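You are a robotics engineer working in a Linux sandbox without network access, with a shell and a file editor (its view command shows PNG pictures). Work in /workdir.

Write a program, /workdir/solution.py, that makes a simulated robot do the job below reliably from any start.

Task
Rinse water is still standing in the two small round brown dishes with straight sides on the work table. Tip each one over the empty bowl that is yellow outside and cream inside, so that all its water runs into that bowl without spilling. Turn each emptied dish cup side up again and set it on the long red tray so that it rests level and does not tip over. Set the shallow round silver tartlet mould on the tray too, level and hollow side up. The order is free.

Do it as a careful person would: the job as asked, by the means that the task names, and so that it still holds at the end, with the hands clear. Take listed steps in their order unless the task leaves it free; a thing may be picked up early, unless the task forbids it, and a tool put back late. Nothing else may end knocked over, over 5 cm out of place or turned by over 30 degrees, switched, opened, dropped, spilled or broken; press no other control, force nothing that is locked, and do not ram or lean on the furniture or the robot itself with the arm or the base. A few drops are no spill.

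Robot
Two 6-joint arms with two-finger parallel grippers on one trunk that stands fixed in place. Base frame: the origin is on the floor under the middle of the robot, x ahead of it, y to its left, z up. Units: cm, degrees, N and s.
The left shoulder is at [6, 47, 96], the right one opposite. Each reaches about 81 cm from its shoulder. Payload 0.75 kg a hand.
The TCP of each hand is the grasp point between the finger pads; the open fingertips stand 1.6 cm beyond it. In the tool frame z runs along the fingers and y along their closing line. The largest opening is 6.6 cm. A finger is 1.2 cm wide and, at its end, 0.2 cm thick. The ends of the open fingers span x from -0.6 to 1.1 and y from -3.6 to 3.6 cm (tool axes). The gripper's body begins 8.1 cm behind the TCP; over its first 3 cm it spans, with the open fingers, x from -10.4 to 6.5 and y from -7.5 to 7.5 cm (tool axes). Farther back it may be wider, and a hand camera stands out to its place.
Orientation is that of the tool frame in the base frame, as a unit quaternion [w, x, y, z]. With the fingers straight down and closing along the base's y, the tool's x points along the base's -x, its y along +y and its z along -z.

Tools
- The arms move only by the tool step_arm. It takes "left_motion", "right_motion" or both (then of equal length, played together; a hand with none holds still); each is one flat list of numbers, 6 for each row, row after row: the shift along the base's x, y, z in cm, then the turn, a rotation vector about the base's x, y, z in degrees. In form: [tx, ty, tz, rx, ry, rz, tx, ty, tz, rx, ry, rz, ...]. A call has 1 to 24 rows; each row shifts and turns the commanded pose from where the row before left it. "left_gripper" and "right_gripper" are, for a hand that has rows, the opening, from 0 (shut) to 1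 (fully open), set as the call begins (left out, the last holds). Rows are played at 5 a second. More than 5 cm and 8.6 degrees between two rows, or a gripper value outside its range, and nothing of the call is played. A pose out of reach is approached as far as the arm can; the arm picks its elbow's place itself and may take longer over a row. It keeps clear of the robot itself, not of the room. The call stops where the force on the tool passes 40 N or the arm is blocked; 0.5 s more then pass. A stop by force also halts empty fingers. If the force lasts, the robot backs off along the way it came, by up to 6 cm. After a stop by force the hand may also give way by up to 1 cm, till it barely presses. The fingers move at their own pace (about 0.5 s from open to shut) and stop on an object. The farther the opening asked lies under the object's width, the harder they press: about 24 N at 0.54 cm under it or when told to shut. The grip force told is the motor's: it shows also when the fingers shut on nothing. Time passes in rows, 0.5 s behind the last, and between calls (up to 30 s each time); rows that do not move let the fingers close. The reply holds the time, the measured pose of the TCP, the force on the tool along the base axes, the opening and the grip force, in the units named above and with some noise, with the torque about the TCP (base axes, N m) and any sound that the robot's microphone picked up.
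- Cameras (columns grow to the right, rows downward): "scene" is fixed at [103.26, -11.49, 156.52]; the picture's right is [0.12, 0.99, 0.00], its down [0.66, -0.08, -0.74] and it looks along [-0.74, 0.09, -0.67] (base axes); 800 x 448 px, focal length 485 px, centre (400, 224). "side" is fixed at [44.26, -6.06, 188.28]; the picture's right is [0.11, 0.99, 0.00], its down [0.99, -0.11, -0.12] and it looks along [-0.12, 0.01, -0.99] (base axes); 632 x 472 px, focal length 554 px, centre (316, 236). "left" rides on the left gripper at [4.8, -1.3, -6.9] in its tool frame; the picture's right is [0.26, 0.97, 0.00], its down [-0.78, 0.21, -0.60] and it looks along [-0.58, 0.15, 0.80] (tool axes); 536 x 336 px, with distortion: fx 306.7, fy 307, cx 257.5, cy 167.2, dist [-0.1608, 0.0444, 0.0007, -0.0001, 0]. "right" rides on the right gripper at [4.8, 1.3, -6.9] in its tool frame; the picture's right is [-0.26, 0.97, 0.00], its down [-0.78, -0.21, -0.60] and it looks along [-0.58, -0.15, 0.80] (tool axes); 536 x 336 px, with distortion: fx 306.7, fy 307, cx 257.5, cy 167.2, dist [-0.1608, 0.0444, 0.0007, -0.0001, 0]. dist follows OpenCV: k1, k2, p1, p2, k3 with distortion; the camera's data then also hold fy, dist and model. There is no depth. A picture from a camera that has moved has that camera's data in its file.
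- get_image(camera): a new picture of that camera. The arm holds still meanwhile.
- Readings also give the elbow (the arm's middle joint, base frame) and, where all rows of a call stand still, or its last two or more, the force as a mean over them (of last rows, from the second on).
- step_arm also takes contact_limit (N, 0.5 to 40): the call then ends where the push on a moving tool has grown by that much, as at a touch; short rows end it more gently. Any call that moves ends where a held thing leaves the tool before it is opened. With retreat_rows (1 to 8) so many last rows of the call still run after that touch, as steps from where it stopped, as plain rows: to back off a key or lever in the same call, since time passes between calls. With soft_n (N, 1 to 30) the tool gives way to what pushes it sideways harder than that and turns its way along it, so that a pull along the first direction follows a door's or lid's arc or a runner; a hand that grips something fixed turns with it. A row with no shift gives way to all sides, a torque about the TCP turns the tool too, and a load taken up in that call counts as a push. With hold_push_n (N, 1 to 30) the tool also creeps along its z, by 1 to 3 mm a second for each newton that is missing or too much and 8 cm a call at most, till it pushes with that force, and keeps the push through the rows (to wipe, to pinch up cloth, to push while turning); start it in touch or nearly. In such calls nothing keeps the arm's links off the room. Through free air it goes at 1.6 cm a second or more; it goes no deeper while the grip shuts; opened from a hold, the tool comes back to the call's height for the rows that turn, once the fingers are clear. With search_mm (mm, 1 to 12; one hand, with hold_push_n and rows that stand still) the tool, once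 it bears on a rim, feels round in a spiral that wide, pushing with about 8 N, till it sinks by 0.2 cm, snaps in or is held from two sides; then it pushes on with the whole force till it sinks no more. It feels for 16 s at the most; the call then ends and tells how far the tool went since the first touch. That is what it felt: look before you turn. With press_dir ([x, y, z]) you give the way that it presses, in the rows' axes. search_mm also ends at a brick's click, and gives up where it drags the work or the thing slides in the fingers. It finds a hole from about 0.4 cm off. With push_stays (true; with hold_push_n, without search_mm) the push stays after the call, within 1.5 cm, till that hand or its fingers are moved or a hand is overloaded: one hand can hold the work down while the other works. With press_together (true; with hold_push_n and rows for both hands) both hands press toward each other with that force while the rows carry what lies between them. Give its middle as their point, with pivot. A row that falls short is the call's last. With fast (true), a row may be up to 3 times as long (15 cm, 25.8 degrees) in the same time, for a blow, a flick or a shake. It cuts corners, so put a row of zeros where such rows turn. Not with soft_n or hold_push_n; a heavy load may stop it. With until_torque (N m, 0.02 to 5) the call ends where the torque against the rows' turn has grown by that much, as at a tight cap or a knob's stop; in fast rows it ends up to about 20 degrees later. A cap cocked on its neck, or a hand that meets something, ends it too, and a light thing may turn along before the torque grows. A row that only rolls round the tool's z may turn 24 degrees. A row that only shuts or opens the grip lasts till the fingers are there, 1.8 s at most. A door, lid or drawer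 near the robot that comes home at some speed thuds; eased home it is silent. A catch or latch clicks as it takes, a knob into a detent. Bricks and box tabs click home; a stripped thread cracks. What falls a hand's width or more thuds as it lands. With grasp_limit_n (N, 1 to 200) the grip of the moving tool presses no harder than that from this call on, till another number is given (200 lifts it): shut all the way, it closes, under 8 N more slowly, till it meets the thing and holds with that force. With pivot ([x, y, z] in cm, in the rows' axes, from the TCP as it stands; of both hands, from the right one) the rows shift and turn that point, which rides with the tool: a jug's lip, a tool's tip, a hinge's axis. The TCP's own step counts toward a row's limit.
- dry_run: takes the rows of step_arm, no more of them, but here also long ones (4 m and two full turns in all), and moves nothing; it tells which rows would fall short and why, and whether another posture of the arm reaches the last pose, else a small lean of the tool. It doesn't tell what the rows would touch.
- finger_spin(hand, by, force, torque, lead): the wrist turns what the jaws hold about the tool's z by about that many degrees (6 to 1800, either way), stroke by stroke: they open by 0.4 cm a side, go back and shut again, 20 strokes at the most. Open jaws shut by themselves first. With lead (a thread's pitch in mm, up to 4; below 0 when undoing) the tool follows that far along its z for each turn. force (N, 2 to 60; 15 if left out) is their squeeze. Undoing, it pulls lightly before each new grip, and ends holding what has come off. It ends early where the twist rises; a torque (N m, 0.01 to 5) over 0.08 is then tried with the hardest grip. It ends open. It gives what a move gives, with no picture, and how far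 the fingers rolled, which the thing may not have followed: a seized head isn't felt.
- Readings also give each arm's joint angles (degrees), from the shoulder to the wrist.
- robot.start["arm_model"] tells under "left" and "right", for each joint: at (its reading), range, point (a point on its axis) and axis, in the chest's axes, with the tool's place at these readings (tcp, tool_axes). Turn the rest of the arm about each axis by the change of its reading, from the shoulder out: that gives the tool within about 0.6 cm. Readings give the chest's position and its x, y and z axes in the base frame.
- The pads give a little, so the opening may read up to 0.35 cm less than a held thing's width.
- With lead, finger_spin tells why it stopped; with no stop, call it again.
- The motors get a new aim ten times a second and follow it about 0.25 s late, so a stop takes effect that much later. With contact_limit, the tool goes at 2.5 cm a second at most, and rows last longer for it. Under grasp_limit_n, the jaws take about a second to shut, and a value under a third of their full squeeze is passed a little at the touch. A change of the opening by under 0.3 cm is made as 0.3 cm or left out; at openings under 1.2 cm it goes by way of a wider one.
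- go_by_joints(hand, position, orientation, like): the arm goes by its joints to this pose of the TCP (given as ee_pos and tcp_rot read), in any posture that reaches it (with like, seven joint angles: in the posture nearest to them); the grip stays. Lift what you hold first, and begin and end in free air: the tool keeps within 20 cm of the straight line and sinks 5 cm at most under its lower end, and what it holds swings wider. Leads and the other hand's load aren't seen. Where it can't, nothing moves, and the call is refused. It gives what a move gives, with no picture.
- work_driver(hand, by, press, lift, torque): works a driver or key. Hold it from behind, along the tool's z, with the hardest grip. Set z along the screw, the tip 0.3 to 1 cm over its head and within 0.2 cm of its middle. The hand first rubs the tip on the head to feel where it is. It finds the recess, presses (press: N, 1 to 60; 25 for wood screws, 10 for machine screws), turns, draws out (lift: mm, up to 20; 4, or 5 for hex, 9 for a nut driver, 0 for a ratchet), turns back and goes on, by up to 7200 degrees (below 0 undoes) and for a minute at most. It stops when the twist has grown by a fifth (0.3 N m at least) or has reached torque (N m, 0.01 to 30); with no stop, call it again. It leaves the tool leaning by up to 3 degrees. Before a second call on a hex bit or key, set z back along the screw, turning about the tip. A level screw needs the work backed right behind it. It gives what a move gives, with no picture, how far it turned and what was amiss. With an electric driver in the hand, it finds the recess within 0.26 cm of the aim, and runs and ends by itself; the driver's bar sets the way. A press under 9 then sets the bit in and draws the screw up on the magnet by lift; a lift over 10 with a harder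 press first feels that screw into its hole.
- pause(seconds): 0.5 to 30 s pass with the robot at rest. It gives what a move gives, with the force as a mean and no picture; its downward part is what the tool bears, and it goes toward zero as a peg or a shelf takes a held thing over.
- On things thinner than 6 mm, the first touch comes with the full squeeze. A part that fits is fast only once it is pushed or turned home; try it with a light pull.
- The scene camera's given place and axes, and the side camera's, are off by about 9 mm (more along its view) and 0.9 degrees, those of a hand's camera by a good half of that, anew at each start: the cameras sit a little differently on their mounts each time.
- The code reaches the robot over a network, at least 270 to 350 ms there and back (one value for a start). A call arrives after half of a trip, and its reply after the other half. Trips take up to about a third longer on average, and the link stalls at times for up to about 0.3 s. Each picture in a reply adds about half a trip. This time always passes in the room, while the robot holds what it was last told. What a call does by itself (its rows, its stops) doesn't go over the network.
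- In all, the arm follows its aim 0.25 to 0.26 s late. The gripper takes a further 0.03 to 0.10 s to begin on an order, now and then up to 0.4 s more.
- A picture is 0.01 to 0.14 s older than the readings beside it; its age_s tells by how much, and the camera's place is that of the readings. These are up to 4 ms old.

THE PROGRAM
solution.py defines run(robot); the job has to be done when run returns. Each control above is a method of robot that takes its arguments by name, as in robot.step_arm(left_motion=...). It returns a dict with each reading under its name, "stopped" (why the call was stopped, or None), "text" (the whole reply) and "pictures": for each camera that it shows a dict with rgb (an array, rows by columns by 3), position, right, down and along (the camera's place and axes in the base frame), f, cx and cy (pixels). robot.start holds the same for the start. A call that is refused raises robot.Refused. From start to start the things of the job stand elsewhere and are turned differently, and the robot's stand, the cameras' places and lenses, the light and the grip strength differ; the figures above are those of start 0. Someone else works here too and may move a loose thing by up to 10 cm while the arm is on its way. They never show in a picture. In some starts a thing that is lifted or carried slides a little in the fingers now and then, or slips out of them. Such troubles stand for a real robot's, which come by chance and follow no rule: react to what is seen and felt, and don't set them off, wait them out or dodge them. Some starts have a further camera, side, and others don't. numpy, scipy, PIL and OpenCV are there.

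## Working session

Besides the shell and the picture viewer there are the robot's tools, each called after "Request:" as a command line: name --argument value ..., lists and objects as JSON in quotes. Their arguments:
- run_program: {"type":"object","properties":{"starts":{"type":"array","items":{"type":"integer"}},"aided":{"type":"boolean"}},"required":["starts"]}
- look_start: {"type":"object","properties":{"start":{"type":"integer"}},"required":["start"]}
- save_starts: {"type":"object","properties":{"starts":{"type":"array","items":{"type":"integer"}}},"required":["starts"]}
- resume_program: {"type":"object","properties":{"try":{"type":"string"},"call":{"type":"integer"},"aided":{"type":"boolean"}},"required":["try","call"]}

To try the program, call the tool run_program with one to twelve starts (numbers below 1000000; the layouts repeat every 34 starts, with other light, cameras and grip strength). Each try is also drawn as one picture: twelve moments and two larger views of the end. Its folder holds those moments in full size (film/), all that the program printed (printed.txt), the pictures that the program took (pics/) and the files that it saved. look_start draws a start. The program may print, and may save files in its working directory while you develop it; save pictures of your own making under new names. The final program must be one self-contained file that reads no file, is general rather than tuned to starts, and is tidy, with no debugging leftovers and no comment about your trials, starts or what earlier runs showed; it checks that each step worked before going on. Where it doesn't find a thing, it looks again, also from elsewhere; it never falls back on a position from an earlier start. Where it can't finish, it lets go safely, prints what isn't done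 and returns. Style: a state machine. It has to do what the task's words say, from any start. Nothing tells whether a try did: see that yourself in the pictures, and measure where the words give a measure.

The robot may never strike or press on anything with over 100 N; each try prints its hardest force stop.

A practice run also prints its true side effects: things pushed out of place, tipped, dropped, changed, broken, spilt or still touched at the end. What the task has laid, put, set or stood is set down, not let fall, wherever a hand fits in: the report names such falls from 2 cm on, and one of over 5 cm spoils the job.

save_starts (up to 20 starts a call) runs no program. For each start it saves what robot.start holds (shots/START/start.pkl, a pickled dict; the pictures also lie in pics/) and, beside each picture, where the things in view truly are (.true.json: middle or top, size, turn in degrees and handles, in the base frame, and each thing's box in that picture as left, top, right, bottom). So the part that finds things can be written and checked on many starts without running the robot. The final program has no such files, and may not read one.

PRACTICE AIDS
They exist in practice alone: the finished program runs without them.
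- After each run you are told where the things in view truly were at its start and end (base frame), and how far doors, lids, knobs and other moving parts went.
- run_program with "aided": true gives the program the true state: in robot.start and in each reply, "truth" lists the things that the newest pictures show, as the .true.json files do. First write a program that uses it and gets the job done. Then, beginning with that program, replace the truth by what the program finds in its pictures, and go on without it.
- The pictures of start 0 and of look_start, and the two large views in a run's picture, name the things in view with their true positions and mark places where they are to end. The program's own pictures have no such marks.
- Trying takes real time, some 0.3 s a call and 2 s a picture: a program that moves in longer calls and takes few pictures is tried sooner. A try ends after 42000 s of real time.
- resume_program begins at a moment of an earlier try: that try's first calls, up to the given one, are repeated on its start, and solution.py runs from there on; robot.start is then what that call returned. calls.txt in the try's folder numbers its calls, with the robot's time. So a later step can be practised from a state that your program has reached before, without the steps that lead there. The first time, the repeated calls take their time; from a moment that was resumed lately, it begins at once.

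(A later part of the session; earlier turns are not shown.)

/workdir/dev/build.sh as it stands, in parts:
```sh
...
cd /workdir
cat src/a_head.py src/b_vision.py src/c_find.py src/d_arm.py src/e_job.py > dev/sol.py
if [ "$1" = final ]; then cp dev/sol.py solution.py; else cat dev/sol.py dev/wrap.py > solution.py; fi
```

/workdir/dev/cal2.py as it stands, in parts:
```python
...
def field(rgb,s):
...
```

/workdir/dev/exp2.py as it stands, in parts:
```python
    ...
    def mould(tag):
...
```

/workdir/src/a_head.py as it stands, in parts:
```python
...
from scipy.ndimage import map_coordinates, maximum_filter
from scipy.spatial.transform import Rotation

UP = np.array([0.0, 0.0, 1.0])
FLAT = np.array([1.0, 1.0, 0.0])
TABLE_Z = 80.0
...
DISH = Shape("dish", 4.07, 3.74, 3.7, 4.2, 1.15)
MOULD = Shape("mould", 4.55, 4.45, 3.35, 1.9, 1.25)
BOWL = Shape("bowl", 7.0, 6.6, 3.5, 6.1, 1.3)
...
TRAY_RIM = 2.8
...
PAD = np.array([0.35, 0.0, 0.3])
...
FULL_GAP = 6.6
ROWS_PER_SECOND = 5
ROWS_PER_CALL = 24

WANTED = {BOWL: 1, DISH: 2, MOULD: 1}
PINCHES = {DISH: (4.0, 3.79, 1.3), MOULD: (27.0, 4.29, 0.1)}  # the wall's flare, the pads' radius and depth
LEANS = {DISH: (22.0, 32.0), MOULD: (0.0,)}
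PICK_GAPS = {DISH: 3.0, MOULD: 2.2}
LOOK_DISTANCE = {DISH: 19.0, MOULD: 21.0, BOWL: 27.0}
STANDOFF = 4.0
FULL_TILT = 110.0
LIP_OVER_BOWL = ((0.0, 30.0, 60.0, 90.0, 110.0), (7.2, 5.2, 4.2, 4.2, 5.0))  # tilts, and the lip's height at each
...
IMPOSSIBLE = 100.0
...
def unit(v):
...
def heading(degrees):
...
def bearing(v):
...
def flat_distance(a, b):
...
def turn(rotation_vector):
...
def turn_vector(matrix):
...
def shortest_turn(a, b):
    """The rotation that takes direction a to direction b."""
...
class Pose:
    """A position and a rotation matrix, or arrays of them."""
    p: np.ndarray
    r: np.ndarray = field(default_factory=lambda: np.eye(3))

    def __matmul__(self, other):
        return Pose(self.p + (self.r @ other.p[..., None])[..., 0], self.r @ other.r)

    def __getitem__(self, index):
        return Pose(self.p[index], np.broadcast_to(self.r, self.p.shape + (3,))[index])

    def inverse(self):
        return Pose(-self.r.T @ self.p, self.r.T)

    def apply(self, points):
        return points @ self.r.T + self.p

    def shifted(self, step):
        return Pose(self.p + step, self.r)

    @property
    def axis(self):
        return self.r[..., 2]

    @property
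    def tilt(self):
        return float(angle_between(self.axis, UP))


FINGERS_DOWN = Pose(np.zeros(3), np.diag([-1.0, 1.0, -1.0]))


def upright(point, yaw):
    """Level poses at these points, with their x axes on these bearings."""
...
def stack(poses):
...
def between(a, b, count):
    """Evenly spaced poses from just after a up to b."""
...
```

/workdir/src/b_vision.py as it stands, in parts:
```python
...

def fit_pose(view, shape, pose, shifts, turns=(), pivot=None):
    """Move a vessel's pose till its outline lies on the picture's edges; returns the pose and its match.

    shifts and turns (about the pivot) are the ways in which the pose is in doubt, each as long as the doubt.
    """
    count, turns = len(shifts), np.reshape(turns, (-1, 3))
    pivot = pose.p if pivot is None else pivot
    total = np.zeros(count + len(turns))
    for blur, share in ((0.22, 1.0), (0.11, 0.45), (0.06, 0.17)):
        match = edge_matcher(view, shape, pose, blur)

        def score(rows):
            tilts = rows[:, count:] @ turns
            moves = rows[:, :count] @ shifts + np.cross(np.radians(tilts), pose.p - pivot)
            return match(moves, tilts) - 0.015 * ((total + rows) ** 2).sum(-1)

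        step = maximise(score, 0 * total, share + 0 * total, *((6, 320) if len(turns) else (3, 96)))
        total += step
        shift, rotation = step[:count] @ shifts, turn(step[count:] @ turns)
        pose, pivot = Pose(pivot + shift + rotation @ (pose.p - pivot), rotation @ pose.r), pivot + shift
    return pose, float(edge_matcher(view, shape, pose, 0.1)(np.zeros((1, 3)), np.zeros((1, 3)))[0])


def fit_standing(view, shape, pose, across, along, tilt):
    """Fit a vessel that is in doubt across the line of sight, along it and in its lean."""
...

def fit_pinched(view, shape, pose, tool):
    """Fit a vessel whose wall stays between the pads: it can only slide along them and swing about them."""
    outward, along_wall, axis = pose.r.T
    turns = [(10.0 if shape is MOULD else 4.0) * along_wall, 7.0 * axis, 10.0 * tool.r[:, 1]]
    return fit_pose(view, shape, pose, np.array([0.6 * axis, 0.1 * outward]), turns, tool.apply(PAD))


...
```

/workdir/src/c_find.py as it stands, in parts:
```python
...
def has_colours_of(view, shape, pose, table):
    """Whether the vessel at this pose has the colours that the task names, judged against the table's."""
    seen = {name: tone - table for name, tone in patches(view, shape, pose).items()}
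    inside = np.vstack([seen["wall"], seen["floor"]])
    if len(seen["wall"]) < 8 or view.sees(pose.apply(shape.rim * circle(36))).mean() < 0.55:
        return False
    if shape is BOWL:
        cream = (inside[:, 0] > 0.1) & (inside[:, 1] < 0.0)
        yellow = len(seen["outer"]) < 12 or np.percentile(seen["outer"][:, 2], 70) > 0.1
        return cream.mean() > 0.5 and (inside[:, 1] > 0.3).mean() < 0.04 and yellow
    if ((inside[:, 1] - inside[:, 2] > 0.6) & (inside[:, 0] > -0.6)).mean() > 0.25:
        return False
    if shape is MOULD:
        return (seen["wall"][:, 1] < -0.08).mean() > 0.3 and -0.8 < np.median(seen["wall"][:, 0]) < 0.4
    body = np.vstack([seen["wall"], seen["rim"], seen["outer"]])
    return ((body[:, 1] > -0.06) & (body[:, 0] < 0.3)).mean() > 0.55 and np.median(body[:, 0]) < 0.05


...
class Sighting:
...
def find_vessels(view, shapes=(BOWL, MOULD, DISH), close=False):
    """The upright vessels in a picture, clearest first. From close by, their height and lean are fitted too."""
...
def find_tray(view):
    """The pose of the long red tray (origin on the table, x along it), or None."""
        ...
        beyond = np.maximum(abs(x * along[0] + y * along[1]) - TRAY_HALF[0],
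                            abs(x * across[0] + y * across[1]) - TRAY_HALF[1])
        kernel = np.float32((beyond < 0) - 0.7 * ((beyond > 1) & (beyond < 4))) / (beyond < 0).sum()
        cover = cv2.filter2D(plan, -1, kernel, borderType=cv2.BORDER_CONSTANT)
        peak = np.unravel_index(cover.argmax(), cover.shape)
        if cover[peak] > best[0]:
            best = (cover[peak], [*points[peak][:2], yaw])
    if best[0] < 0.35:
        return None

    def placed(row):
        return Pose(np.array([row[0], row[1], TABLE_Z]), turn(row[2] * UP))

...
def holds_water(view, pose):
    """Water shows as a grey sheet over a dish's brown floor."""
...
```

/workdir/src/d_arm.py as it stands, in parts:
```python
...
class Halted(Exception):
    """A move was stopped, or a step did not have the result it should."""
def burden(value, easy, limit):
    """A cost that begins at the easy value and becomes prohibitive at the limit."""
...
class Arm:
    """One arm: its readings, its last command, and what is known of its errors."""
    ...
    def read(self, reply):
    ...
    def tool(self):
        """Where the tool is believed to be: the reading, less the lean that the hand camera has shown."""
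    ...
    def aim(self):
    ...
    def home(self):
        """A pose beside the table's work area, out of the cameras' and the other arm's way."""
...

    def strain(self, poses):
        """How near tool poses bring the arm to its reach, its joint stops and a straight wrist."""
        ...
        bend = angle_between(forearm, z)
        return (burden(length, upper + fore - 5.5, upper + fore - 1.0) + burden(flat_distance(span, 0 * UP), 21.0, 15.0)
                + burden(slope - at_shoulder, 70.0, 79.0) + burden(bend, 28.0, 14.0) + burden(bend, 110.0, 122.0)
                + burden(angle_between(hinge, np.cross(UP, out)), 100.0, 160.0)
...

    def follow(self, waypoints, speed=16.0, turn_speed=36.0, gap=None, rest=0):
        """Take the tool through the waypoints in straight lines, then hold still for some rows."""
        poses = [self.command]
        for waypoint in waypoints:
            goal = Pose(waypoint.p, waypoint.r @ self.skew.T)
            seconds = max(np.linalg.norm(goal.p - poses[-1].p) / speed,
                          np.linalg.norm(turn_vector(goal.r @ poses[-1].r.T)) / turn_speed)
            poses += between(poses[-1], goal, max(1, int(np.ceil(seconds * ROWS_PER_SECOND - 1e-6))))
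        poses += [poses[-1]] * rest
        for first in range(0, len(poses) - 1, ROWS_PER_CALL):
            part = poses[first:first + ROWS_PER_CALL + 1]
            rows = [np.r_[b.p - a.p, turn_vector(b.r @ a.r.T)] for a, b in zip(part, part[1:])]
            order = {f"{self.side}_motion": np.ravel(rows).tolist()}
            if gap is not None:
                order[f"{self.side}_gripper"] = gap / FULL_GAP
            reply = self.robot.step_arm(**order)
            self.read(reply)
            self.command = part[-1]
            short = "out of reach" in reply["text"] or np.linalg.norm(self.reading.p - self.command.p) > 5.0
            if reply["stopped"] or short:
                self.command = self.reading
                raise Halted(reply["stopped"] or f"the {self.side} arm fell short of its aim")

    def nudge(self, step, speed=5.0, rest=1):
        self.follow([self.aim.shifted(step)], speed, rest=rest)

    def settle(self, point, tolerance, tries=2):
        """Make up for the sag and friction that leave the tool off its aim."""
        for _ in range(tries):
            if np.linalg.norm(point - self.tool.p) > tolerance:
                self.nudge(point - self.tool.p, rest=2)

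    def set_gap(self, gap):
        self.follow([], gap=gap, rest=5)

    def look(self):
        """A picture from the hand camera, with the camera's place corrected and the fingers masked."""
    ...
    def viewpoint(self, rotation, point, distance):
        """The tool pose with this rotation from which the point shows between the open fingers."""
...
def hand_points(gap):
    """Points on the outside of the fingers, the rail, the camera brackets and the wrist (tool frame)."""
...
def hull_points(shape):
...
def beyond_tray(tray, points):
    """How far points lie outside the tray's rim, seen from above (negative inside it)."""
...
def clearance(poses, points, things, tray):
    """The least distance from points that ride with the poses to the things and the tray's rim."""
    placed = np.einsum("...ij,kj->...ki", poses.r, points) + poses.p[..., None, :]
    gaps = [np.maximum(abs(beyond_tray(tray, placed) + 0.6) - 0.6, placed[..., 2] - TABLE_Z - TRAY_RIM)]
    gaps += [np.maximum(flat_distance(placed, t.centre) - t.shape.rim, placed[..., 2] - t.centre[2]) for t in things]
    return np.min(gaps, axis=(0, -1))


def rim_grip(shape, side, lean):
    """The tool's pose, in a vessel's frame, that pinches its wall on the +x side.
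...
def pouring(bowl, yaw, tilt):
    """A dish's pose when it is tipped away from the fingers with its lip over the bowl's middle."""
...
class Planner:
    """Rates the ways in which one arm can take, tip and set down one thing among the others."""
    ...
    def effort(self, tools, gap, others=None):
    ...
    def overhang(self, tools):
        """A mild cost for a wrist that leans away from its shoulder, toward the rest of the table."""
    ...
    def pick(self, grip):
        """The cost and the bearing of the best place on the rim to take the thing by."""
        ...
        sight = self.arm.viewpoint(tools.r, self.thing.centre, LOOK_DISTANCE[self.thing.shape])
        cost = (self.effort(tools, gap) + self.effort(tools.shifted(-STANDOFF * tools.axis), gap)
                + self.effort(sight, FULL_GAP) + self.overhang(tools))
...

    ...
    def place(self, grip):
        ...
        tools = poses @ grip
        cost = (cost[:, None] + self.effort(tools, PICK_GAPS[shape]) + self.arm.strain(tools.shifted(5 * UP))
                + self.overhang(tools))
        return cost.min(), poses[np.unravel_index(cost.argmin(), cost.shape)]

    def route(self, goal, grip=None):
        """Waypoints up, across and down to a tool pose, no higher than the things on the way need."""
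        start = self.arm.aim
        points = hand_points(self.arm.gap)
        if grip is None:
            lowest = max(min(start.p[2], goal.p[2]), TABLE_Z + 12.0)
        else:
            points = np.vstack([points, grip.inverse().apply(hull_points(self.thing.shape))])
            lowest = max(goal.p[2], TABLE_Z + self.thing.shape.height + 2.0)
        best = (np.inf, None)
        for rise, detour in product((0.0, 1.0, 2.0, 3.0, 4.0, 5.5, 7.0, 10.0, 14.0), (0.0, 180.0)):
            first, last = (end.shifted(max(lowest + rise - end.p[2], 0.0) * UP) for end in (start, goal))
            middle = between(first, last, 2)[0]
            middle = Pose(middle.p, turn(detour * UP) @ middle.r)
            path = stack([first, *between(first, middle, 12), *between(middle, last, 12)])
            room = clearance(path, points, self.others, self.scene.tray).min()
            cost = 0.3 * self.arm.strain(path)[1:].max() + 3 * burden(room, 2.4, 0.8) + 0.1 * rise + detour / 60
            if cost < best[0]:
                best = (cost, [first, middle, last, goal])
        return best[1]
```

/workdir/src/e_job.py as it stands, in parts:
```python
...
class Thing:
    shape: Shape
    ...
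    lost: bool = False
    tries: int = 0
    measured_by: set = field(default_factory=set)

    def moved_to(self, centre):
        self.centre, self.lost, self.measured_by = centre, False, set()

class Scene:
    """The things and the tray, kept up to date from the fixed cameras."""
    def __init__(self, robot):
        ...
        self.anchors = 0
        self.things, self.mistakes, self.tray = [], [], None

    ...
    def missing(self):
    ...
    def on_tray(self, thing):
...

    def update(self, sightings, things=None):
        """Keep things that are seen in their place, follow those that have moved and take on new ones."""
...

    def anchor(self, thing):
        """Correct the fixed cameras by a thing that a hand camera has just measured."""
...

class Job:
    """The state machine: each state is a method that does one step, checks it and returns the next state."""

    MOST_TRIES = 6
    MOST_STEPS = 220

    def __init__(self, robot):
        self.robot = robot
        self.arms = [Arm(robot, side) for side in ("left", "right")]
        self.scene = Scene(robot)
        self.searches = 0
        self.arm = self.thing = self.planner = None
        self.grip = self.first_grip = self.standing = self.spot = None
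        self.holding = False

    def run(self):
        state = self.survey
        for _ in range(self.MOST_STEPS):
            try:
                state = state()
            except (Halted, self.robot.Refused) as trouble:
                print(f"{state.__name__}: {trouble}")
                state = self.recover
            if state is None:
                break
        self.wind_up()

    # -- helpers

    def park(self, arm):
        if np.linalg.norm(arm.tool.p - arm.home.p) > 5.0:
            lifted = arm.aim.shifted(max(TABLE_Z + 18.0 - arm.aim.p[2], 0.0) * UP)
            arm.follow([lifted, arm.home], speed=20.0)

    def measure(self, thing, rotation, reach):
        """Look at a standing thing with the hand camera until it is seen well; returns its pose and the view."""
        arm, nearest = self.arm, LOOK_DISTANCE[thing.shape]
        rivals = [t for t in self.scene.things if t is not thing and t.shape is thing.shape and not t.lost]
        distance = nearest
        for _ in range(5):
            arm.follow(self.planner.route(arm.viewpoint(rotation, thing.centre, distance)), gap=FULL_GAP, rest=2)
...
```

View /workdir/view/f.jpg

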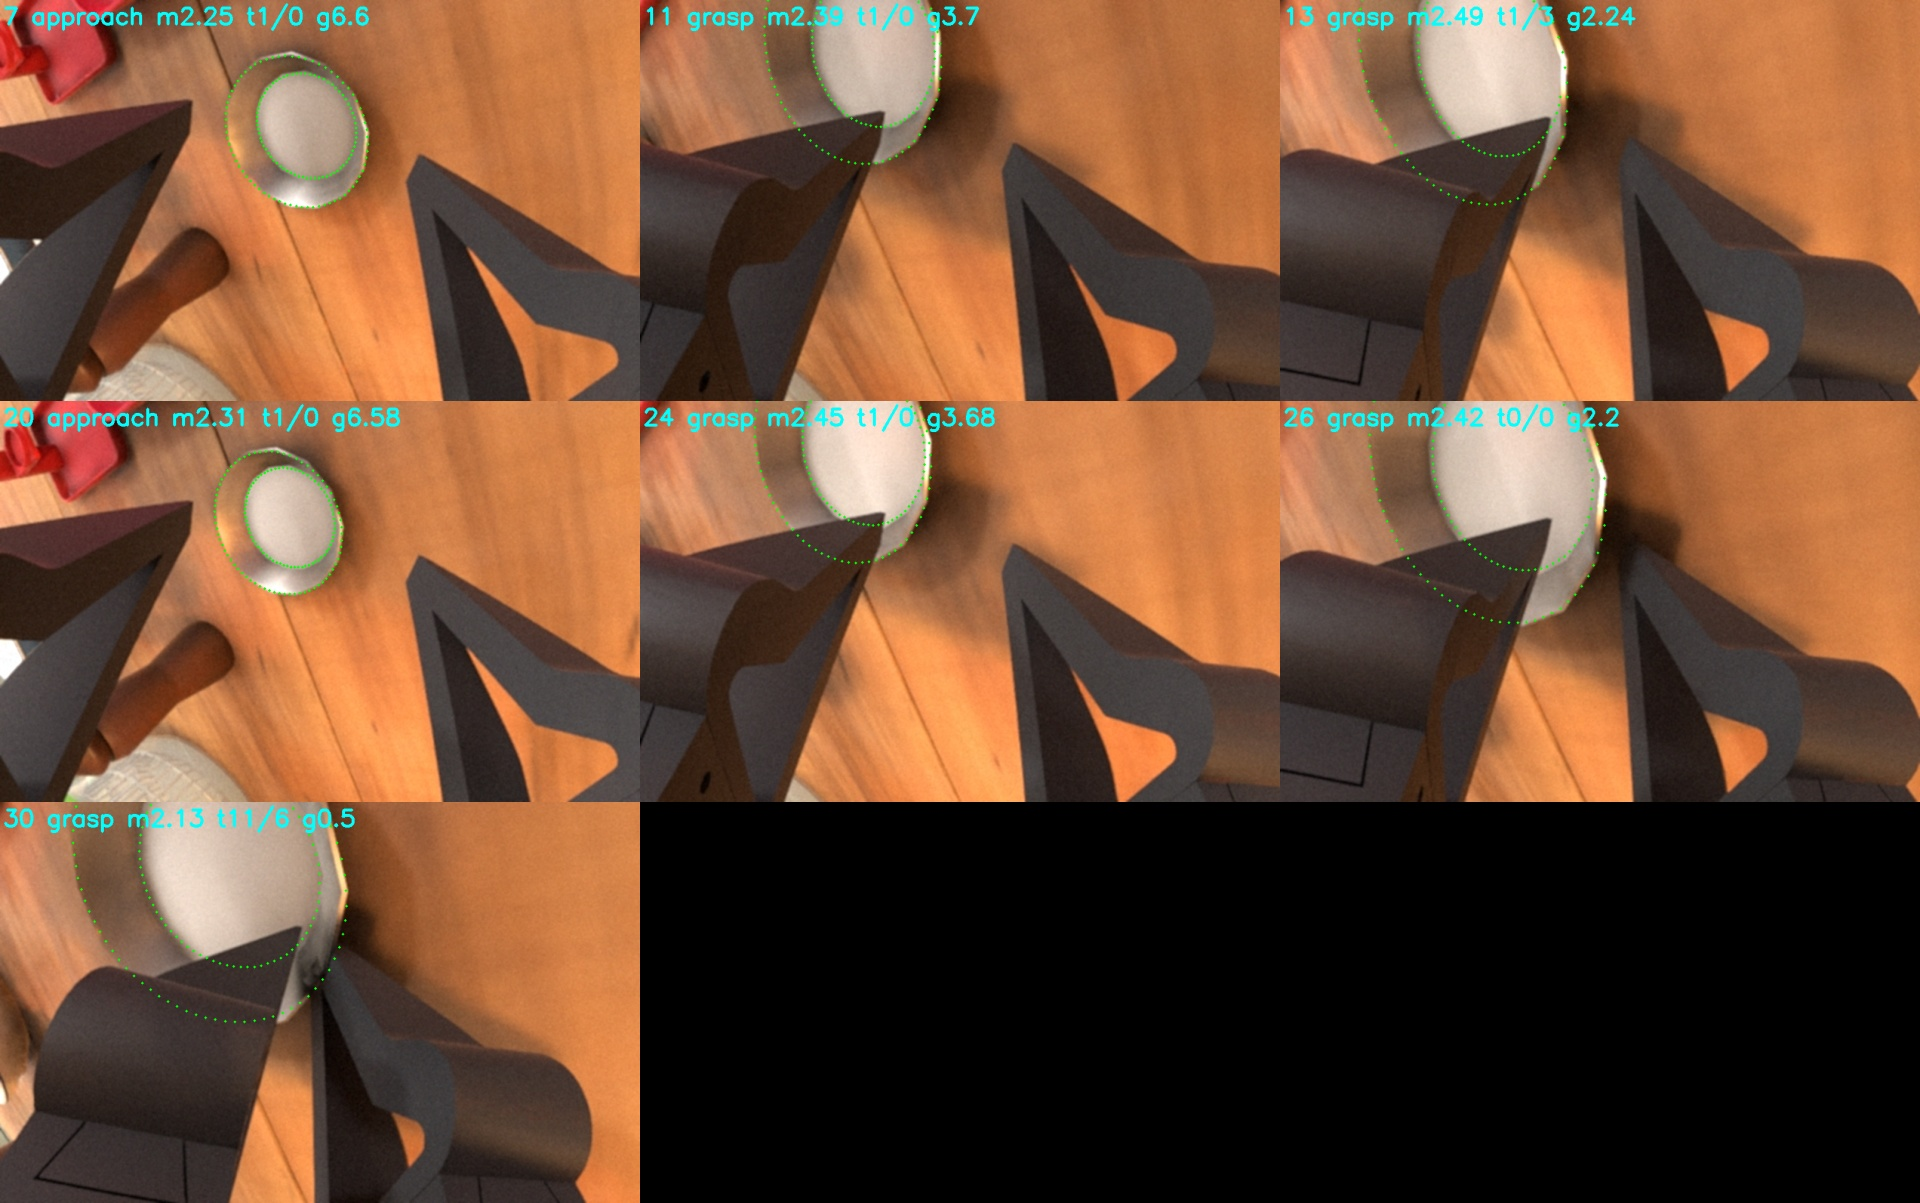

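```bash
cd /workdir && export OMP_NUM_THREADS=1 OPENBLAS_NUM_THREADS=1 && cp -r src src_v1 && python - <<'E'
def sub(p,pairs):
    s=open(p).read()
    for a,b in pairs:
        assert s.count(a)==1,(p,a,s.count(a))
        s=s.replace(a,b)
    open(p,'w').write(s)
def cut(p,a,b,new):
    s=open(p).read(); i=s.index(a); j=s.index(b,i) if b else len(s)
    open(p,'w').write(s[:i]+new+s[j:])
sub('src/a_head.py',[("import Rotation\n","import Rotation, Slerp\n"),
 ("MOULD: (27.0, 4.29, 0.1)}","MOULD: (25.0, 4.65, -0.55)}"),
 ("DISH: (4.0, 3.79, 1.3)","DISH: (4.0, 3.78, 1.45)"),
 ("PICK_GAPS = {DISH: 3.0, MOULD: 2.2}","PICK_GAPS = {DISH: 3.0, MOULD: 2.0}\nSTANDOFFS = {DISH: 4.2, MOULD: 1.8}"),
 ("STANDOFF = 4.0\n","CARRY_HEIGHT = 3.8\nSAG = 1.8\nMARGIN = 1.8\nLEVEL = 12.0\n")])
sub('src/b_vision.py',[("def fit_pose(view, shape, pose, shifts, turns=(), pivot=None):","def fit_pose(view, shape, pose, shifts, turns=(), pivot=None, near=False):"),
 ("each as long as the doubt.\n","each as long as the doubt.\n    near leaves out the coarse search.\n"),
 ("(0.06, 0.17)):","(0.06, 0.17))[near:]:"),
 ("def fit_pinched(view, shape, pose, tool):","def fit_pinched(view, shape, pose, tool, near):"),
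 ("turns, tool.apply(PAD))","turns, tool.apply(PAD), near)")])
p='src/d_arm.py'
sub(p,[("burden(length, upper + fore - 5.5, upper + fore - 1.0) + burden(flat_distance(span, 0 * UP), 21.0, 15.0)\n                + burden(slope - at_shoulder, 70.0, 79.0)",
 "2 * burden(length, upper + fore - 7.5, upper + fore - 1.2) + burden(flat_distance(span, 0 * UP), 21.0, 15.0)\n                + 2 * burden(slope - at_shoulder, 62.0, 79.0)"),
 ("tools.shifted(-STANDOFF * tools.axis)","tools.shifted(-4.0 * tools.axis)"),
 ("""        cost = (cost[:, None] + self.effort(tools, PICK_GAPS[shape]) + self.arm.strain(tools.shifted(5 * UP))
                + self.overhang(tools))""",
  """        sights = self.arm.viewpoint(tools.r, poses.p, LOOK_DISTANCE[shape])
        cost = (cost[:, None] + self.effort(tools, PICK_GAPS[shape]) + self.overhang(tools)
                + np.maximum(self.arm.strain(tools.shifted(5 * UP)), self.arm.strain(sights)))""")])
cut(p,"    def follow(","    def nudge(",'''    def follow(self, waypoints, speed=16.0, turn_speed=36.0, gap=None, rest=0):
        """Take the tool through the waypoints at an even pace, then hold still for some rows."""
        poses = [self.command]
        if waypoints:
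            path = stack([self.command] + [Pose(w.p, w.r @ self.skew.T) for w in waypoints])
            turns = Rotation.from_matrix(path.r)
            seconds = np.maximum(np.linalg.norm(np.diff(path.p, axis=0), axis=1) / speed,
                                 np.degrees((turns[1:] * turns[:-1].inv()).magnitude()) / turn_speed)
            times = np.r_[0.0, np.cumsum(seconds + 1e-6)]
            ticks = np.linspace(0.0, times[-1], int(np.ceil(times[-1] * ROWS_PER_SECOND)) + 1)[1:]
            points = np.transpose([np.interp(ticks, times, column) for column in path.p.T])
            poses += map(Pose, points, Slerp(times, turns)(ticks).as_matrix())
        poses += [poses[-1]] * rest
        for first in range(0, len(poses) - 1, ROWS_PER_CALL):
            self.play(poses[first:first + ROWS_PER_CALL + 1], gap)

    def play(self, poses, gap):
        rows = [np.r_[b.p - a.p, turn_vector(b.r @ a.r.T)] for a, b in zip(poses, poses[1:])]
        order = {f"{self.side}_motion": np.ravel(rows).tolist()}
        if gap is not None:
            order[f"{self.side}_gripper"] = gap / FULL_GAP
        reply = self.robot.step_arm(**order)
        self.read(reply)
        self.command = poses[-1]
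        if reply["stopped"] or "out of reach" in reply["text"] or np.linalg.norm(self.reading.p - poses[-1].p) > 5.0:
            self.command = self.reading
            raise Halted(reply["stopped"] or f"the {self.side} arm fell short of its aim")

    def go_home_by_joints(self):
        x, y, z, w = Rotation.from_matrix(self.home.r).as_quat().tolist()
        self.read(self.robot.go_by_joints(hand=self.side, position=self.home.p.tolist(), orientation=[w, x, y, z],
                                          like=HOME_JOINTS))
        self.command = self.reading

''')
cut(p,"    def settle(","    def set_gap(",'''    def feel_down(self, deepest):
        """Sink in small steps till the tool bears on something; returns whether that happened above deepest."""
        heights, pushes = [self.tool.p[2]], [self.force[2]]
        while pushes[-1] < 12.0:
            if len(heights) > 2 and heights[-3] - heights[-1] < 0.22 and pushes[-1] > max(pushes[-3] + 3.0, 8.0):
                break
            if heights[-1] < deepest or len(heights) > 30:
                return False
            self.nudge(-0.3 * UP)
            heights.append(self.tool.p[2])
            pushes.append(self.force[2])
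        return True

''')
sub(p,[("def nudge(self, step, speed=5.0, rest=1):\n        self.follow([self.aim.shifted(step)], speed, rest=rest)",
        "def nudge(self, step, speed=4.0, gap=None):\n        self.follow([self.aim.shifted(step)], speed, gap=gap, rest=2)")])
cut(p,"    def route(",None,'''    def route(self, goal, grip=None):
        """Waypoints to a tool pose. A held thing stays as low as the things on the way allow."""
        start = self.arm.aim
        points = hand_points(self.arm.gap)
        halfway = between(start, goal, 2)[0]
        paths = [stack([start, *between(start, middle, 18), *between(middle, goal, 18)])
                 for middle in (halfway, Pose(halfway.p, turn(180.0 * UP) @ halfway.r))]
        if grip is None:
            floor = np.maximum(paths[0].p[:, 2], TABLE_Z + 12.0)
        else:
            points = np.vstack([points, grip.inverse().apply(hull_points(self.thing.shape))])
            floor = np.full(37, TABLE_Z + self.thing.shape.height + CARRY_HEIGHT + grip.p[2])
        ground = paths[0].p * FLAT
        apart = flat_distance(ground[:, None], ground)
        levels = floor[:, None] + np.arange(0.0, 18.0, 0.5)
        routes = []
        for path in paths:
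            trials = Pose(ground[:, None] + (levels - SAG)[..., None] * UP, path.r[:, None])
            blocked = clearance(trials, points, self.others, self.scene.tray) < MARGIN
            needed = np.max(np.where(blocked, levels + 0.5, floor[:, None]), 1)
            needed[[0, -1]] = np.maximum(needed[[0, -1]], path.p[[0, -1], 2])
            routes.append(Pose(ground + np.max(needed - 1.3 * apart, 1)[:, None] * UP, path.r))
        direct, detour = (self.arm.strain(route)[2:].max() for route in routes)
        return [*routes[int(direct > detour + 10.0)], goal]


''')
sub('src/a_head.py',[("ROWS_PER_CALL = 24\n","ROWS_PER_CALL = 24\nHOME_JOINTS = [-45.0, -20.0, 0.0, 108.0, 0.0, 92.0, 0.0]\n")])

p='src/e_job.py'
sub(p,[("    tries: int = 0\n","    tries: int = 0\n    pours: int = 0\n    failed_ways: list = field(default_factory=list)\n"),
 ("self.things, self.mistakes, self.tray = [], [], None","self.things, self.empty_spots, self.tray = [], [], None")])
cut(p,"    def update(","    def anchor(",'''    def taken(self, point, thing=None):
        """Whether a known thing, other than this one, stands at the point."""
        return any(t is not thing and not t.lost and flat_distance(t.centre, point) < 5.5 for t in self.things)

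    def trust(self, sighting):
        """A sighting's match over the least needed, less what a hand camera has failed to find at that spot."""
        misses = sum(flat_distance(sighting.pose.p, spot) < 4.0 for spot in self.empty_spots)
        return sighting.match / sighting.shape.least_match - 0.3 * misses

    def update(self, sightings, things=None):
        """Keep things that are seen in their place, follow those that have moved and take on new ones."""
        free = sorted((s for s in sightings if self.trust(s) > 1.0), key=self.trust, reverse=True)
        pending = list(self.things if things is None else things)
        for reach, trust in ((4.0, 1.0), (15.0, 1.2), (np.inf, 1.0)):
            for thing in [t for t in pending if t.lost or reach < np.inf]:
                near = next((s for s in free if s.shape is thing.shape and self.trust(s) > trust
                             and flat_distance(s.pose.p, thing.centre) < reach and not self.taken(s.pose.p, thing)), None)
                if near is not None:
                    free.remove(near)
                    pending.remove(thing)
                    if thing.lost or not thing.measured_by or flat_distance(near.pose.p, thing.centre) > 2.5:
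                        thing.moved_to(near.pose.p)
        for one in free if things is None else []:
            if sum(t.shape is one.shape for t in self.things) < WANTED[one.shape] and not self.taken(one.pose.p):
                self.things.append(Thing(one.shape, one.pose.p, wet=one.shape is DISH))

''')
cut(p,"class Job:",None,'''class Job:
    """The state machine: each state is a method that does one step, checks it and returns the next state."""

    MOST_TRIES = 6
    MOST_TROUBLES = 14
    MOST_STEPS = 200

    def __init__(self, robot):
        self.robot = robot
        self.arms = [Arm(robot, side) for side in ("left", "right")]
        self.scene = Scene(robot)
        self.searches = self.troubles = 0
        self.arm = self.thing = self.planner = self.way = None
        self.grip = self.first_grip = self.standing = self.spot = None
        self.holding = False

    def run(self):
        state = self.survey
        for _ in range(self.MOST_STEPS):
            try:
                state = state()
            except (Halted, self.robot.Refused) as trouble:
                print(f"{state.__name__}: {trouble}")
                self.troubles += 1
                state = self.recover if self.troubles < self.MOST_TROUBLES else None
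            if state is None:
                break
        self.wind_up()

    # -- helpers

    def park(self, arm):
        if arm.parked:
            return
        try:
            arm.follow(Planner(arm, None, self.scene).route(arm.home), speed=20.0)
        except Halted:
            if arm.tool.p[2] < TABLE_Z + 13.0:
                arm.nudge(6.0 * UP + 4.0 * unit((arm.shoulder - arm.tool.p) * FLAT))
            arm.go_home_by_joints()

    def measure(self, thing, rotation, reach):
        """Look at a standing thing with the hand camera until it is seen well; returns its pose and the view."""
        arm, nearest = self.arm, LOOK_DISTANCE[thing.shape]
        distance = nearest
        for _ in range(5):
            sight = arm.viewpoint(rotation, thing.centre, distance)
            if arm.strain(sight) >= IMPOSSIBLE:
                break
            arm.follow(Planner(arm, None, self.scene).route(sight), gap=FULL_GAP, rest=2)
            view = arm.look()
            found = [s for s in find_vessels(view, (thing.shape,), close=True)
                     if flat_distance(s.pose.p, thing.centre) < reach and not self.scene.taken(s.pose.p, thing)]
            if not found and distance > nearest:
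                break
            if not found:
                distance = nearest + 12.0
                continue
            pose = max(found, key=lambda s: s.match - 0.06 * flat_distance(s.pose.p, thing.centre)).pose
            if pose.tilt < LEVEL:
                pose = arm.learn_lean(pose)
            well_seen = distance == nearest and flat_distance(pose.p, thing.centre) < 2.5
            thing.centre, distance = pose.p, nearest
            if well_seen:
                thing.measured_by.add(arm.side)
                return pose, view
        thing.lost = True
        self.scene.empty_spots.append(thing.centre)
        raise Halted(f"the {thing.shape.name} is not where it was seen")

    def check_hold(self):
        """Make sure that the thing is still pinched, and measure how it sits in the fingers now."""
        arm, shape = self.arm, self.thing.shape
        view = arm.look()
        pose, match = fit_pinched(view, shape, arm.tool @ self.grip.inverse(), arm.tool, near=True)
        slid = fit_pinched(view, shape, arm.tool @ self.first_grip.inverse(), arm.tool, near=False)
        if slid[1] > match + 0.2:
            pose, match = slid
        if arm.gap > 1.6 or (arm.gap < 0.08 and (shape is DISH or match < 1.7)):
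            self.holding = False
            raise Halted(f"the {shape.name} is not in the fingers")
        if match > shape.least_match:
            along_wall = unit(np.cross(pose.axis, arm.tool.apply(PAD) - pose.p))
            frame = Pose(pose.p, np.column_stack([np.cross(along_wall, pose.axis), along_wall, pose.axis]))
            self.grip = frame.inverse() @ arm.tool

    def carry(self, pose):
        speed = 9.0 if self.thing.wet else 12.0
        self.arm.follow(self.planner.route(pose @ self.grip, self.grip), speed, 2.8 * speed, rest=1)

    def tip(self, tilt, turn_speed, rest=0):
        """Turn the held dish about its lip, over the bowl, from its present tilt to this one."""
        now = (self.arm.aim @ self.grip.inverse()).tilt
        tilts = np.linspace(now, tilt, int(abs(tilt - now) / 4.0) + 2)[1:]
        yaw = bearing(self.spot.r[:, 0])
        path = [pouring(self.scene.bowl.centre, yaw, t) @ self.grip for t in tilts]
        self.arm.follow(path, 8.0, turn_speed, rest=rest)

    def set_down(self, pose):
        """Lower the held thing onto what is under this pose and let go."""
        arm, goal = self.arm, pose @ self.grip
        arm.nudge((goal.p - arm.tool.p) * FLAT + (goal.p[2] + 1.3 - arm.aim.p[2]) * UP, speed=3.0)
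        if not arm.feel_down(goal.p[2] - 2.0):
            raise Halted("nothing bears the thing where it is to stand")
        self.let_go()

    def let_go(self):
        arm = self.arm
        arm.nudge(0.6 * UP)
        self.thing.moved_to((arm.tool @ self.grip.inverse()).p)
        self.holding = False
        arm.set_gap(PICK_GAPS[self.thing.shape])
        self.withdraw()

    def withdraw(self):
        arm = self.arm
        arm.nudge(arm.tool.p - 5.0 * arm.tool.axis + 2.0 * UP - arm.aim.p, speed=6.0)

    # -- states

    def survey(self):
        """Look over the table and go on with whatever is left to do."""
        scene = self.scene
        scene.update(scene.look())
        if scene.missing() and self.searches < 4:
            return self.search
        if scene.tray is None:
            return None
        for thing in scene.things:
            thing.placed = thing.placed and scene.on_tray(thing)
        bowl_known = scene.bowl is not None and not scene.bowl.lost
        todo = [t for t in scene.things if t.shape is not BOWL and not t.placed and not t.lost
                and t.tries < self.MOST_TRIES and (bowl_known or not t.wet)]
        if todo:
            self.thing = min(todo, key=lambda t: (t.tries > 3, t.shape is DISH, t is not self.thing, -t.centre[1]))
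            return self.plan
        return None if all(arm.parked for arm in self.arms) else self.clear_hands

    def clear_hands(self):
        for arm in self.arms:
            self.park(arm)
        return self.survey

    def search(self):
        """Take the arms out of the cameras' way; if that is not enough, sweep the table with the hand cameras."""
        self.searches += 1
        for arm in self.arms:
            self.park(arm)
        self.scene.update(self.scene.look())
        for arm in self.arms:
            for swing, radius in ((-10.0, 30.0), (25.0, 34.0), (55.0, 36.0), (40.0, 46.0), (5.0, 42.0)):
                if not self.scene.missing():
                    break
                yaw = -swing * np.sign(arm.shoulder[1])
                arm.follow([upright(arm.shoulder + radius * heading(yaw) + 13 * UP, yaw) @ FINGERS_DOWN],
                           gap=FULL_GAP, rest=2)
                view = arm.look()
                self.scene.update(find_vessels(view, close=True))
                if self.scene.tray is None:
                    self.scene.tray = find_tray(view)
            self.park(arm)
        return self.survey

    def plan(self):
        """Choose the arm and the grip that suit the whole way from the table to the tray."""
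        thing, costs = self.thing, {}
        thing.tries += 1
        for way in product(self.arms, (-1, 1), LEANS[thing.shape]):
            arm, side, lean = way
            planner, grip = Planner(arm, thing, self.scene), rim_grip(thing.shape, side, lean)
            costs[way] = planner.pick(grip)[0] + 0.03 * lean + 0.7 * thing.failed_ways.count(way)
            if costs[way] < IMPOSSIBLE:
                costs[way] += planner.place(grip)[0] + (planner.pour(grip)[0] if thing.wet else 0.0)
        self.way = min(costs, key=costs.get)
        if costs[self.way] >= IMPOSSIBLE:
            print(f"neither arm has a way to handle the {thing.shape.name}")
            thing.tries += 2
            return self.survey
        self.arm, side, lean = self.way
        self.planner, self.grip = Planner(self.arm, thing, self.scene), rim_grip(thing.shape, side, lean)
        for arm in self.arms:
            if arm is not self.arm:
                self.park(arm)
        return self.sight_bowl if thing.wet and self.arm.side not in self.scene.bowl.measured_by else self.approach

    def sight_bowl(self):
        """Measure the bowl with the camera of the hand that will pour into it."""
        bowl = self.scene.bowl
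        self.measure(bowl, (pouring(bowl.centre, self.planner.pour(self.grip)[1], 0.0) @ self.grip).r, 16.0)
        self.scene.anchor(bowl)
        return self.approach

    def approach(self):
        """Measure the thing from close by, with the hand turned as it will grasp."""
        thing = self.thing
        before = thing.centre
        yaw = self.planner.pick(self.grip)[1]
        pose, _ = self.measure(thing, (upright(thing.centre, yaw) @ self.grip).r, 16.0)
        self.scene.anchor(thing)
        if flat_distance(thing.centre, before) > 3.0:
            thing.tries -= 1
            return self.plan
        lean = shortest_turn(UP, pose.axis) if pose.tilt >= LEVEL else np.eye(3)
        self.standing = Pose(thing.centre, lean @ turn(yaw * UP))
        return self.line_up

    def line_up(self):
        """Bring the fingertips just above the wall, and correct their place by the hand camera."""
        arm, shape = self.arm, self.thing.shape
        back = Pose(np.array([0.0, 0.0, -STANDOFFS[shape]]))
        goal = self.standing @ self.grip @ back
        arm.follow([goal.shifted(-3.0 * goal.axis), goal], speed=8.0, gap=PICK_GAPS[shape] + 1.2, rest=2)
        for _ in range(3):
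            pose, match = fit_standing(arm.look(), shape, self.standing, 0.5, 0.5, 1.5)
            if match < 1.25 * shape.least_match or np.linalg.norm(pose.p - self.standing.p) > 2.0:
                break
            self.standing = Pose(pose.p, self.standing.r)
            miss = (self.standing @ self.grip @ back).p - arm.tool.p
            if abs(miss @ goal.r[:, 1]) < 0.7:
                return self.grasp
            arm.nudge(miss)
        self.withdraw()
        raise Halted(f"the {shape.name} has left its place")

    def grasp(self):
        """Lower the fingers astride the wall and shut them. Beside the low mould, a finger feels for the table."""
        arm, shape = self.arm, self.thing.shape
        goal = self.standing @ self.grip
        arm.nudge(goal.p - arm.tool.p, gap=PICK_GAPS[shape])
        miss = goal.p - arm.tool.p
        if shape is DISH and miss[2] < -1.0 and arm.force[2] > 12.0:
            self.withdraw()
            raise Halted("a finger has met the dish's rim")
        if np.linalg.norm(miss * FLAT) > 0.35:
            arm.nudge(miss * FLAT)
        if shape is MOULD:
            arm.feel_down(goal.p[2] - 0.7)
        arm.set_gap(0.0)
        self.holding, self.first_grip = True, self.grip
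        self.check_hold()
        return self.lift

    def lift(self):
        """Lift the thing a little and see that it has come along."""
        self.arm.nudge((self.arm.tool.p[2] + CARRY_HEIGHT - self.arm.aim.p[2]) * UP)
        self.check_hold()
        return self.over_bowl if self.thing.wet else self.over_tray

    def over_bowl(self):
        """Hold the dish over the bowl, and make sure that the bowl is still there."""
        bowl = self.scene.bowl
        for _ in range(4):
            cost, yaw = self.planner.pour(self.grip)
            if cost >= IMPOSSIBLE:
                raise Halted("the bowl is out of this arm's reach")
            before = bowl.centre
            self.spot = pouring(bowl.centre, yaw, 0.0)
            self.carry(self.spot)
            self.check_hold()
            self.scene.update(self.scene.look((BOWL,)), [bowl])
            if flat_distance(bowl.centre, before) < 1.0:
                return self.pour
        raise Halted("the bowl does not stay in one place")

    def pour(self):
        """Tip the dish slowly about its lip, let it drain and turn it back."""
        self.tip(18.0, 16.0)
        self.check_hold()
        self.tip(68.0, 11.0)
        self.check_hold()
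        self.tip(FULL_TILT, 16.0, rest=10)
        self.thing.pours += 1
        self.thing.wet = (self.arm.tool @ self.grip.inverse()).tilt < 95.0 and self.thing.pours < 3
        self.tip(0.0, 28.0)
        self.check_hold()
        return self.over_bowl if self.thing.wet else self.over_tray

    def over_tray(self):
        """Hold the thing level over a free place on the tray, and make sure that the tray is still there."""
        for _ in range(4):
            cost, self.spot = self.planner.place(self.grip)
            if cost >= IMPOSSIBLE:
                raise Halted("no free place on the tray is in this arm's reach")
            before = self.scene.tray
            self.carry(self.spot.shifted(3.5 * UP))
            self.check_hold()
            self.scene.look(())
            if flat_distance(self.scene.tray.p, before.p) < 1.5:
                return self.place
        raise Halted("the tray does not stay in one place")

    def place(self):
        self.arm.follow([self.spot.shifted(3.0 * UP) @ self.grip], speed=4.0)
        self.set_down(self.spot)
        return self.inspect

    def inspect(self):
        """See from close by that the thing stands level on the tray's floor, and that a dish is empty."""
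        thing = self.thing
        pose, view = self.measure(thing, self.arm.aim.r, 8.0)
        thing.wet = thing.pours == 1 and holds_water(view, pose)
        thing.placed = pose.tilt < LEVEL and self.scene.on_tray(thing) and not thing.wet
        return self.survey

    def recover(self):
        """After trouble: put back what is still held, or else open the fingers and rise, then look again."""
        arm = self.arm
        if arm is None:
            return self.survey
        self.thing.failed_ways.append(self.way)
        if self.holding:
            self.check_hold()
            if (arm.aim @ self.grip.inverse()).tilt > 25.0 and self.thing.pours + self.thing.wet:
                self.tip(0.0, 28.0)
            self.carry(self.standing.shifted(3.0 * UP))
            self.set_down(self.standing)
        elif arm.gap < 1.7 or arm.tool.p[2] < TABLE_Z + 7.0:
            arm.set_gap(max(arm.gap, PICK_GAPS[self.thing.shape]))
            self.withdraw()
        self.park(arm)
        return self.survey

    def wind_up(self):
        """Set down what is still held, clear the hands and say what is left undone."""
        try:
            if self.holding:
                self.arm.feel_down(TABLE_Z)
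                self.let_go()
            for arm in self.arms:
                self.park(arm)
        except (Halted, self.robot.Refused) as trouble:
            print(f"the hands could not be cleared: {trouble}")
        undone = [f"the {name} was not found" for name in self.scene.missing()]
        undone += [f"a {t.shape.name} is not {'emptied' if t.wet else 'on the tray'}"
                   for t in self.scene.things if t.shape is not BOWL and not t.placed]
        print("Not done: " + "; ".join(undone) if undone else "Done: both dishes are emptied and on the tray with the mould.")


def run(robot):
    Job(robot).run()
''')
sub('src/d_arm.py',[("    def strain(self, poses):",'''    @property
    def parked(self):
        return np.linalg.norm(self.tool.p - self.home.p) < 5.0

    def learn_lean(self, pose):
        """Take most of a level vessel's seeming lean for the hand's own; returns the vessel's pose seen anew."""
        before = self.tool
        self.skew = self.reading.r.T @ turn(0.65 * turn_vector(shortest_turn(pose.axis, UP))) @ before.r
        return self.tool @ before.inverse() @ pose

    def strain(self, poses):'''),
 ("    gaps = [np.maximum(abs(beyond_tray(tray, placed) + 0.6) - 0.6, placed[..., 2] - TABLE_Z - TRAY_RIM)]\n    gaps += [np.maximum(flat_distance(placed, t.centre) - t.shape.rim, placed[..., 2] - t.centre[2]) for t in things]\n    return np.min(gaps, axis=(0, -1))",
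  "    gaps = np.full(placed.shape[:-1], 10.0)\n    if tray is not None:\n        gaps = np.maximum(abs(beyond_tray(tray, placed) + 0.6) - 0.6, placed[..., 2] - TABLE_Z - TRAY_RIM)\n    for thing in things:\n        aside = flat_distance(placed, thing.centre) - thing.shape.rim\n        gaps = np.minimum(gaps, np.maximum(aside, placed[..., 2] - thing.centre[2]))\n    return gaps.min(-1)")])
sub('src/c_find.py',[("        return None\n    return bool((seen","        return False\n    return bool((seen")])
E
sh dev/build.sh; python dev/evalplan.py | cut -c1-170
```

```text
0 | l+1 0 pk 0.2@120 po 0.0@0 pl 0.1 (54,20) | l-1 22 pk 0.1@-130 po 0.1@-150 pl 0.3 (54,8) | r+1 22 pk 0.1@100 po 0.1@150 pl 0.4 (54,-9) 
1 | l+1 0 pk 0.2@140 po 0.0@0 pl 0.1 (54,15) | r+1 32 pk 0.2@150 po 0.0@160 pl 0.0 (54,-8) | r+1 22 pk 0.1@120 po 0.0@150 pl 0.7 (54,-19) 
2 | l+1 0 pk 0.3@120 po 0.0@0 pl 0.1 (54,15) | l-1 32 pk 0.1@-180 po 0.2@-150 pl 0.3 (54,3) | r+1 22 pk 0.2@170 po 0.0@150 pl 0.1 (54,-9) 
3 | l+1 0 pk 0.2@140 po 0.0@0 pl 0.1 (54,20) | l-1 32 pk 0.2@-180 po 0.1@-150 pl 0.2 (54,8) | r+1 22 pk 0.1@110 po 0.0@160 pl 0.4 (54,-8) 
4 | l+1 0 pk 0.2@140 po 0.0@0 pl 0.1 (59,20) | l-1 32 pk 0.1@-110 po 0.2@-140 pl 0.5 (59,8) | r+1 32 pk 0.2@90 po 0.0@150 pl 0.5 (59,-10) 
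5 | l+1 0 pk 0.2@140 po 0.0@0 pl 0.1 (54,20) | l-1 22 pk 0.1@-110 po 0.0@-150 pl 0.3 (54,8) | r+1 32 pk 0.2@100 po 0.1@150 pl 0.1 (54,-4) 
6 | l+1 0 pk 0.3@120 po 0.0@0 pl 0.1 (54,15) | r+1 22 pk 0.0@150 po 0.0@150 pl 0.1 (54,-9) | r+1 22 pk 0.2@120 po 0.0@150 pl 1.1 (54,-19) 
7 | l+1 0 pk 0.1@150 po 0.0@0 pl 0.1 (59,15) | l+1 32 pk 0.2@30 po 0.4@30 pl 1.9 (58,4) | r+1 32 pk 0.2@80 po 0.0@150 pl 0.2 (59,-10) 
8 | l+1 0 pk 0.2@130 po 0.0@0 pl 0.1 (54,15) | l-1 32 pk 0.2@-180 po 0.1@-150 pl 0.3 (54,3) | r+1 22 pk 0.1@150 po 0.0@150 pl 0.1 (54,-9) 
9 | l+1 0 pk 0.1@140 po 0.0@0 pl 0.1 (54,15) | l-1 32 pk 0.2@-100 po 0.1@-150 pl 0.3 (54,3) | r+1 22 pk 0.1@110 po 0.0@150 pl 0.1 (54,-9) 
10 | l+1 0 pk 0.2@130 po 0.0@0 pl 0.1 (54,20) | l-1 32 pk 0.2@-110 po 0.1@-150 pl 0.2 (54,8) | r+1 22 pk 0.1@100 po 0.0@150 pl 0.4 (54,-9) 
11 | l+1 0 pk 0.1@150 po 0.0@0 pl 0.1 (54,15) | l-1 32 pk 0.1@-110 po 0.1@-150 pl 0.3 (54,3) | r+1 22 pk 0.1@90 po 0.0@150 pl 0.1 (54,-9) 
12 | l+1 0 pk 0.1@130 po 0.0@0 pl 0.1 (54,15) | l-1 32 pk 0.2@-110 po 0.0@-160 pl 0.3 (54,3) | r+1 22 pk 0.1@130 po 0.1@150 pl 0.1 (54,-9) 
13 | l-1 0 pk 0.2@-160 po 0.0@0 pl 0.1 (54,15) | l-1 32 pk 0.2@-110 po 0.1@-150 pl 0.3 (54,3) | r+1 22 pk 0.2@100 po 0.0@150 pl 0.1 (54,-9) 
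14 | l+1 0 pk 0.2@140 po 0.0@0 pl 0.1 (54,20) | l-1 22 pk 0.2@-100 po 0.1@-150 pl 0.3 (54,8) | r+1 22 pk 0.1@110 po 0.1@150 pl 0.4 (54,-9) 
15 | l-1 0 pk 0.1@-170 po 0.0@0 pl 0.1 (54,15) | r+1 32 pk 0.1@170 po 0.0@160 pl 0.1 (54,-8) | r+1 22 pk 0.1@150 po 0.0@150 pl 0.7 (54,-19) 
16 | l-1 0 pk 0.1@-160 po 0.0@0 pl 0.1 (54,15) | l-1 32 pk 0.2@-110 po 0.1@-150 pl 0.3 (54,3) | r+1 22 pk 0.2@110 po 0.0@150 pl 0.1 (54,-9) 
17 | l+1 0 pk 0.2@130 po 0.0@0 pl 0.1 (54,20) | l-1 22 pk 0.1@-130 po 0.1@-150 pl 0.3 (54,8) | r+1 22 pk 0.2@100 po 0.1@150 pl 0.4 (54,-9) 
18 | l+1 0 pk 0.2@140 po 0.0@0 pl 0.1 (54,15) | r+1 32 pk 0.4@170 po 0.0@160 pl 0.1 (54,-8) | r+1 22 pk 0.1@100 po 0.0@150 pl 0.7 (54,-19) 
19 | l-1 0 pk 0.2@-170 po 0.0@0 pl 0.1 (54,15) | l-1 32 pk 0.2@-180 po 1.1@-150 pl 0.3 (54,3) | r+1 22 pk 0.2@160 po 0.0@150 pl 0.1 (54,-9) 
20 | l-1 0 pk 0.1@-180 po 0.0@0 pl 0.1 (54,15) | l-1 32 pk 0.2@-110 po 0.1@-150 pl 0.3 (54,3) | r+1 22 pk 0.1@120 po 0.0@150 pl 0.1 (54,-9) 
21 | l+1 0 pk 0.1@140 po 0.0@0 pl 0.1 (54,15) | r+1 32 pk 0.4@170 po 0.0@160 pl 0.1 (54,-8) | r+1 22 pk 0.2@90 po 0.0@150 pl 0.7 (54,-19) 
22 | l+1 0 pk 0.1@140 po 0.0@0 pl 0.1 (54,15) | l-1 32 pk 0.1@-120 po 0.1@-150 pl 0.3 (54,3) | r+1 22 pk 0.1@110 po 0.0@150 pl 0.1 (54,-9) 
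23 | l+1 0 pk 0.2@130 po 0.0@0 pl 0.1 (54,15) | l-1 32 pk 0.2@-110 po 0.1@-150 pl 0.3 (54,3) | r+1 22 pk 0.1@100 po 0.0@150 pl 0.1 (54,-9) 
24 | l+1 0 pk 0.2@130 po 0.0@0 pl 0.1 (54,15) | r+1 32 pk 0.0@150 po 0.0@160 pl 0.1 (54,-8) | r+1 22 pk 0.1@140 po 0.0@150 pl 0.7 (54,-19) 
25 | l+1 0 pk 0.2@130 po 0.0@0 pl 0.1 (54,15) | l-1 32 pk 0.2@-110 po 0.1@-150 pl 0.3 (54,3) | r+1 22 pk 0.1@100 po 0.0@150 pl 0.1 (54,-9) 
26 | l+1 0 pk 0.2@120 po 0.0@0 pl 0.1 (54,15) | l-1 32 pk 0.2@-110 po 0.1@-150 pl 0.3 (54,3) | r+1 22 pk 0.2@100 po 0.0@150 pl 0.1 (54,-9) 
27 | l+1 0 pk 0.2@130 po 0.0@0 pl 0.1 (54,15) | r+1 32 pk 0.2@170 po 0.0@160 pl 0.1 (54,-8) | r+1 22 pk 0.1@100 po 0.0@150 pl 0.7 (54,-19) 
28 | l+1 0 pk 0.1@140 po 0.0@0 pl 0.1 (54,15) | r+1 32 pk 0.2@150 po 0.0@160 pl 0.1 (54,-8) | r+1 22 pk 0.2@110 po 0.0@150 pl 0.7 (54,-19) 
29 | l-1 0 pk 0.1@-170 po 0.0@0 pl 0.1 (54,15) | l-1 32 pk 0.2@-110 po 0.0@-160 pl 0.3 (54,3) | r+1 22 pk 0.1@100 po 0.0@150 pl 0.1 (54,-9) 
30 | l+1 0 pk 0.2@150 po 0.0@0 pl 0.1 (54,20) | l-1 22 pk 0.1@-110 po 0.1@-150 pl 0.3 (54,8) | r+1 22 pk 0.1@100 po 0.1@150 pl 0.4 (54,-9) 
31 | l+1 0 pk 0.1@150 po 0.0@0 pl 0.1 (59,20) | l-1 32 pk 0.1@-110 po 0.1@-140 pl 0.5 (59,8) | r+1 32 pk 0.2@90 po 0.1@150 pl 0.5 (59,-10) 
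32 | l+1 0 pk 0.3@120 po 0.0@0 pl 0.1 (54,15) | l-1 32 pk 0.1@-180 po 0.1@-150 pl 0.3 (54,3) | r+1 22 pk 0.1@120 po 0.0@150 pl 0.1 (54,-9) 
33 | l+1 0 pk 0.2@120 po 0.0@0 pl 0.1 (59,20) | l-1 32 pk 0.1@-110 po 0.1@-140 pl 0.5 (59,8) | r+1 32 pk 0.1@170 po 0.1@140 pl 0.5 (59,-10) 
0.4519834518432617
```

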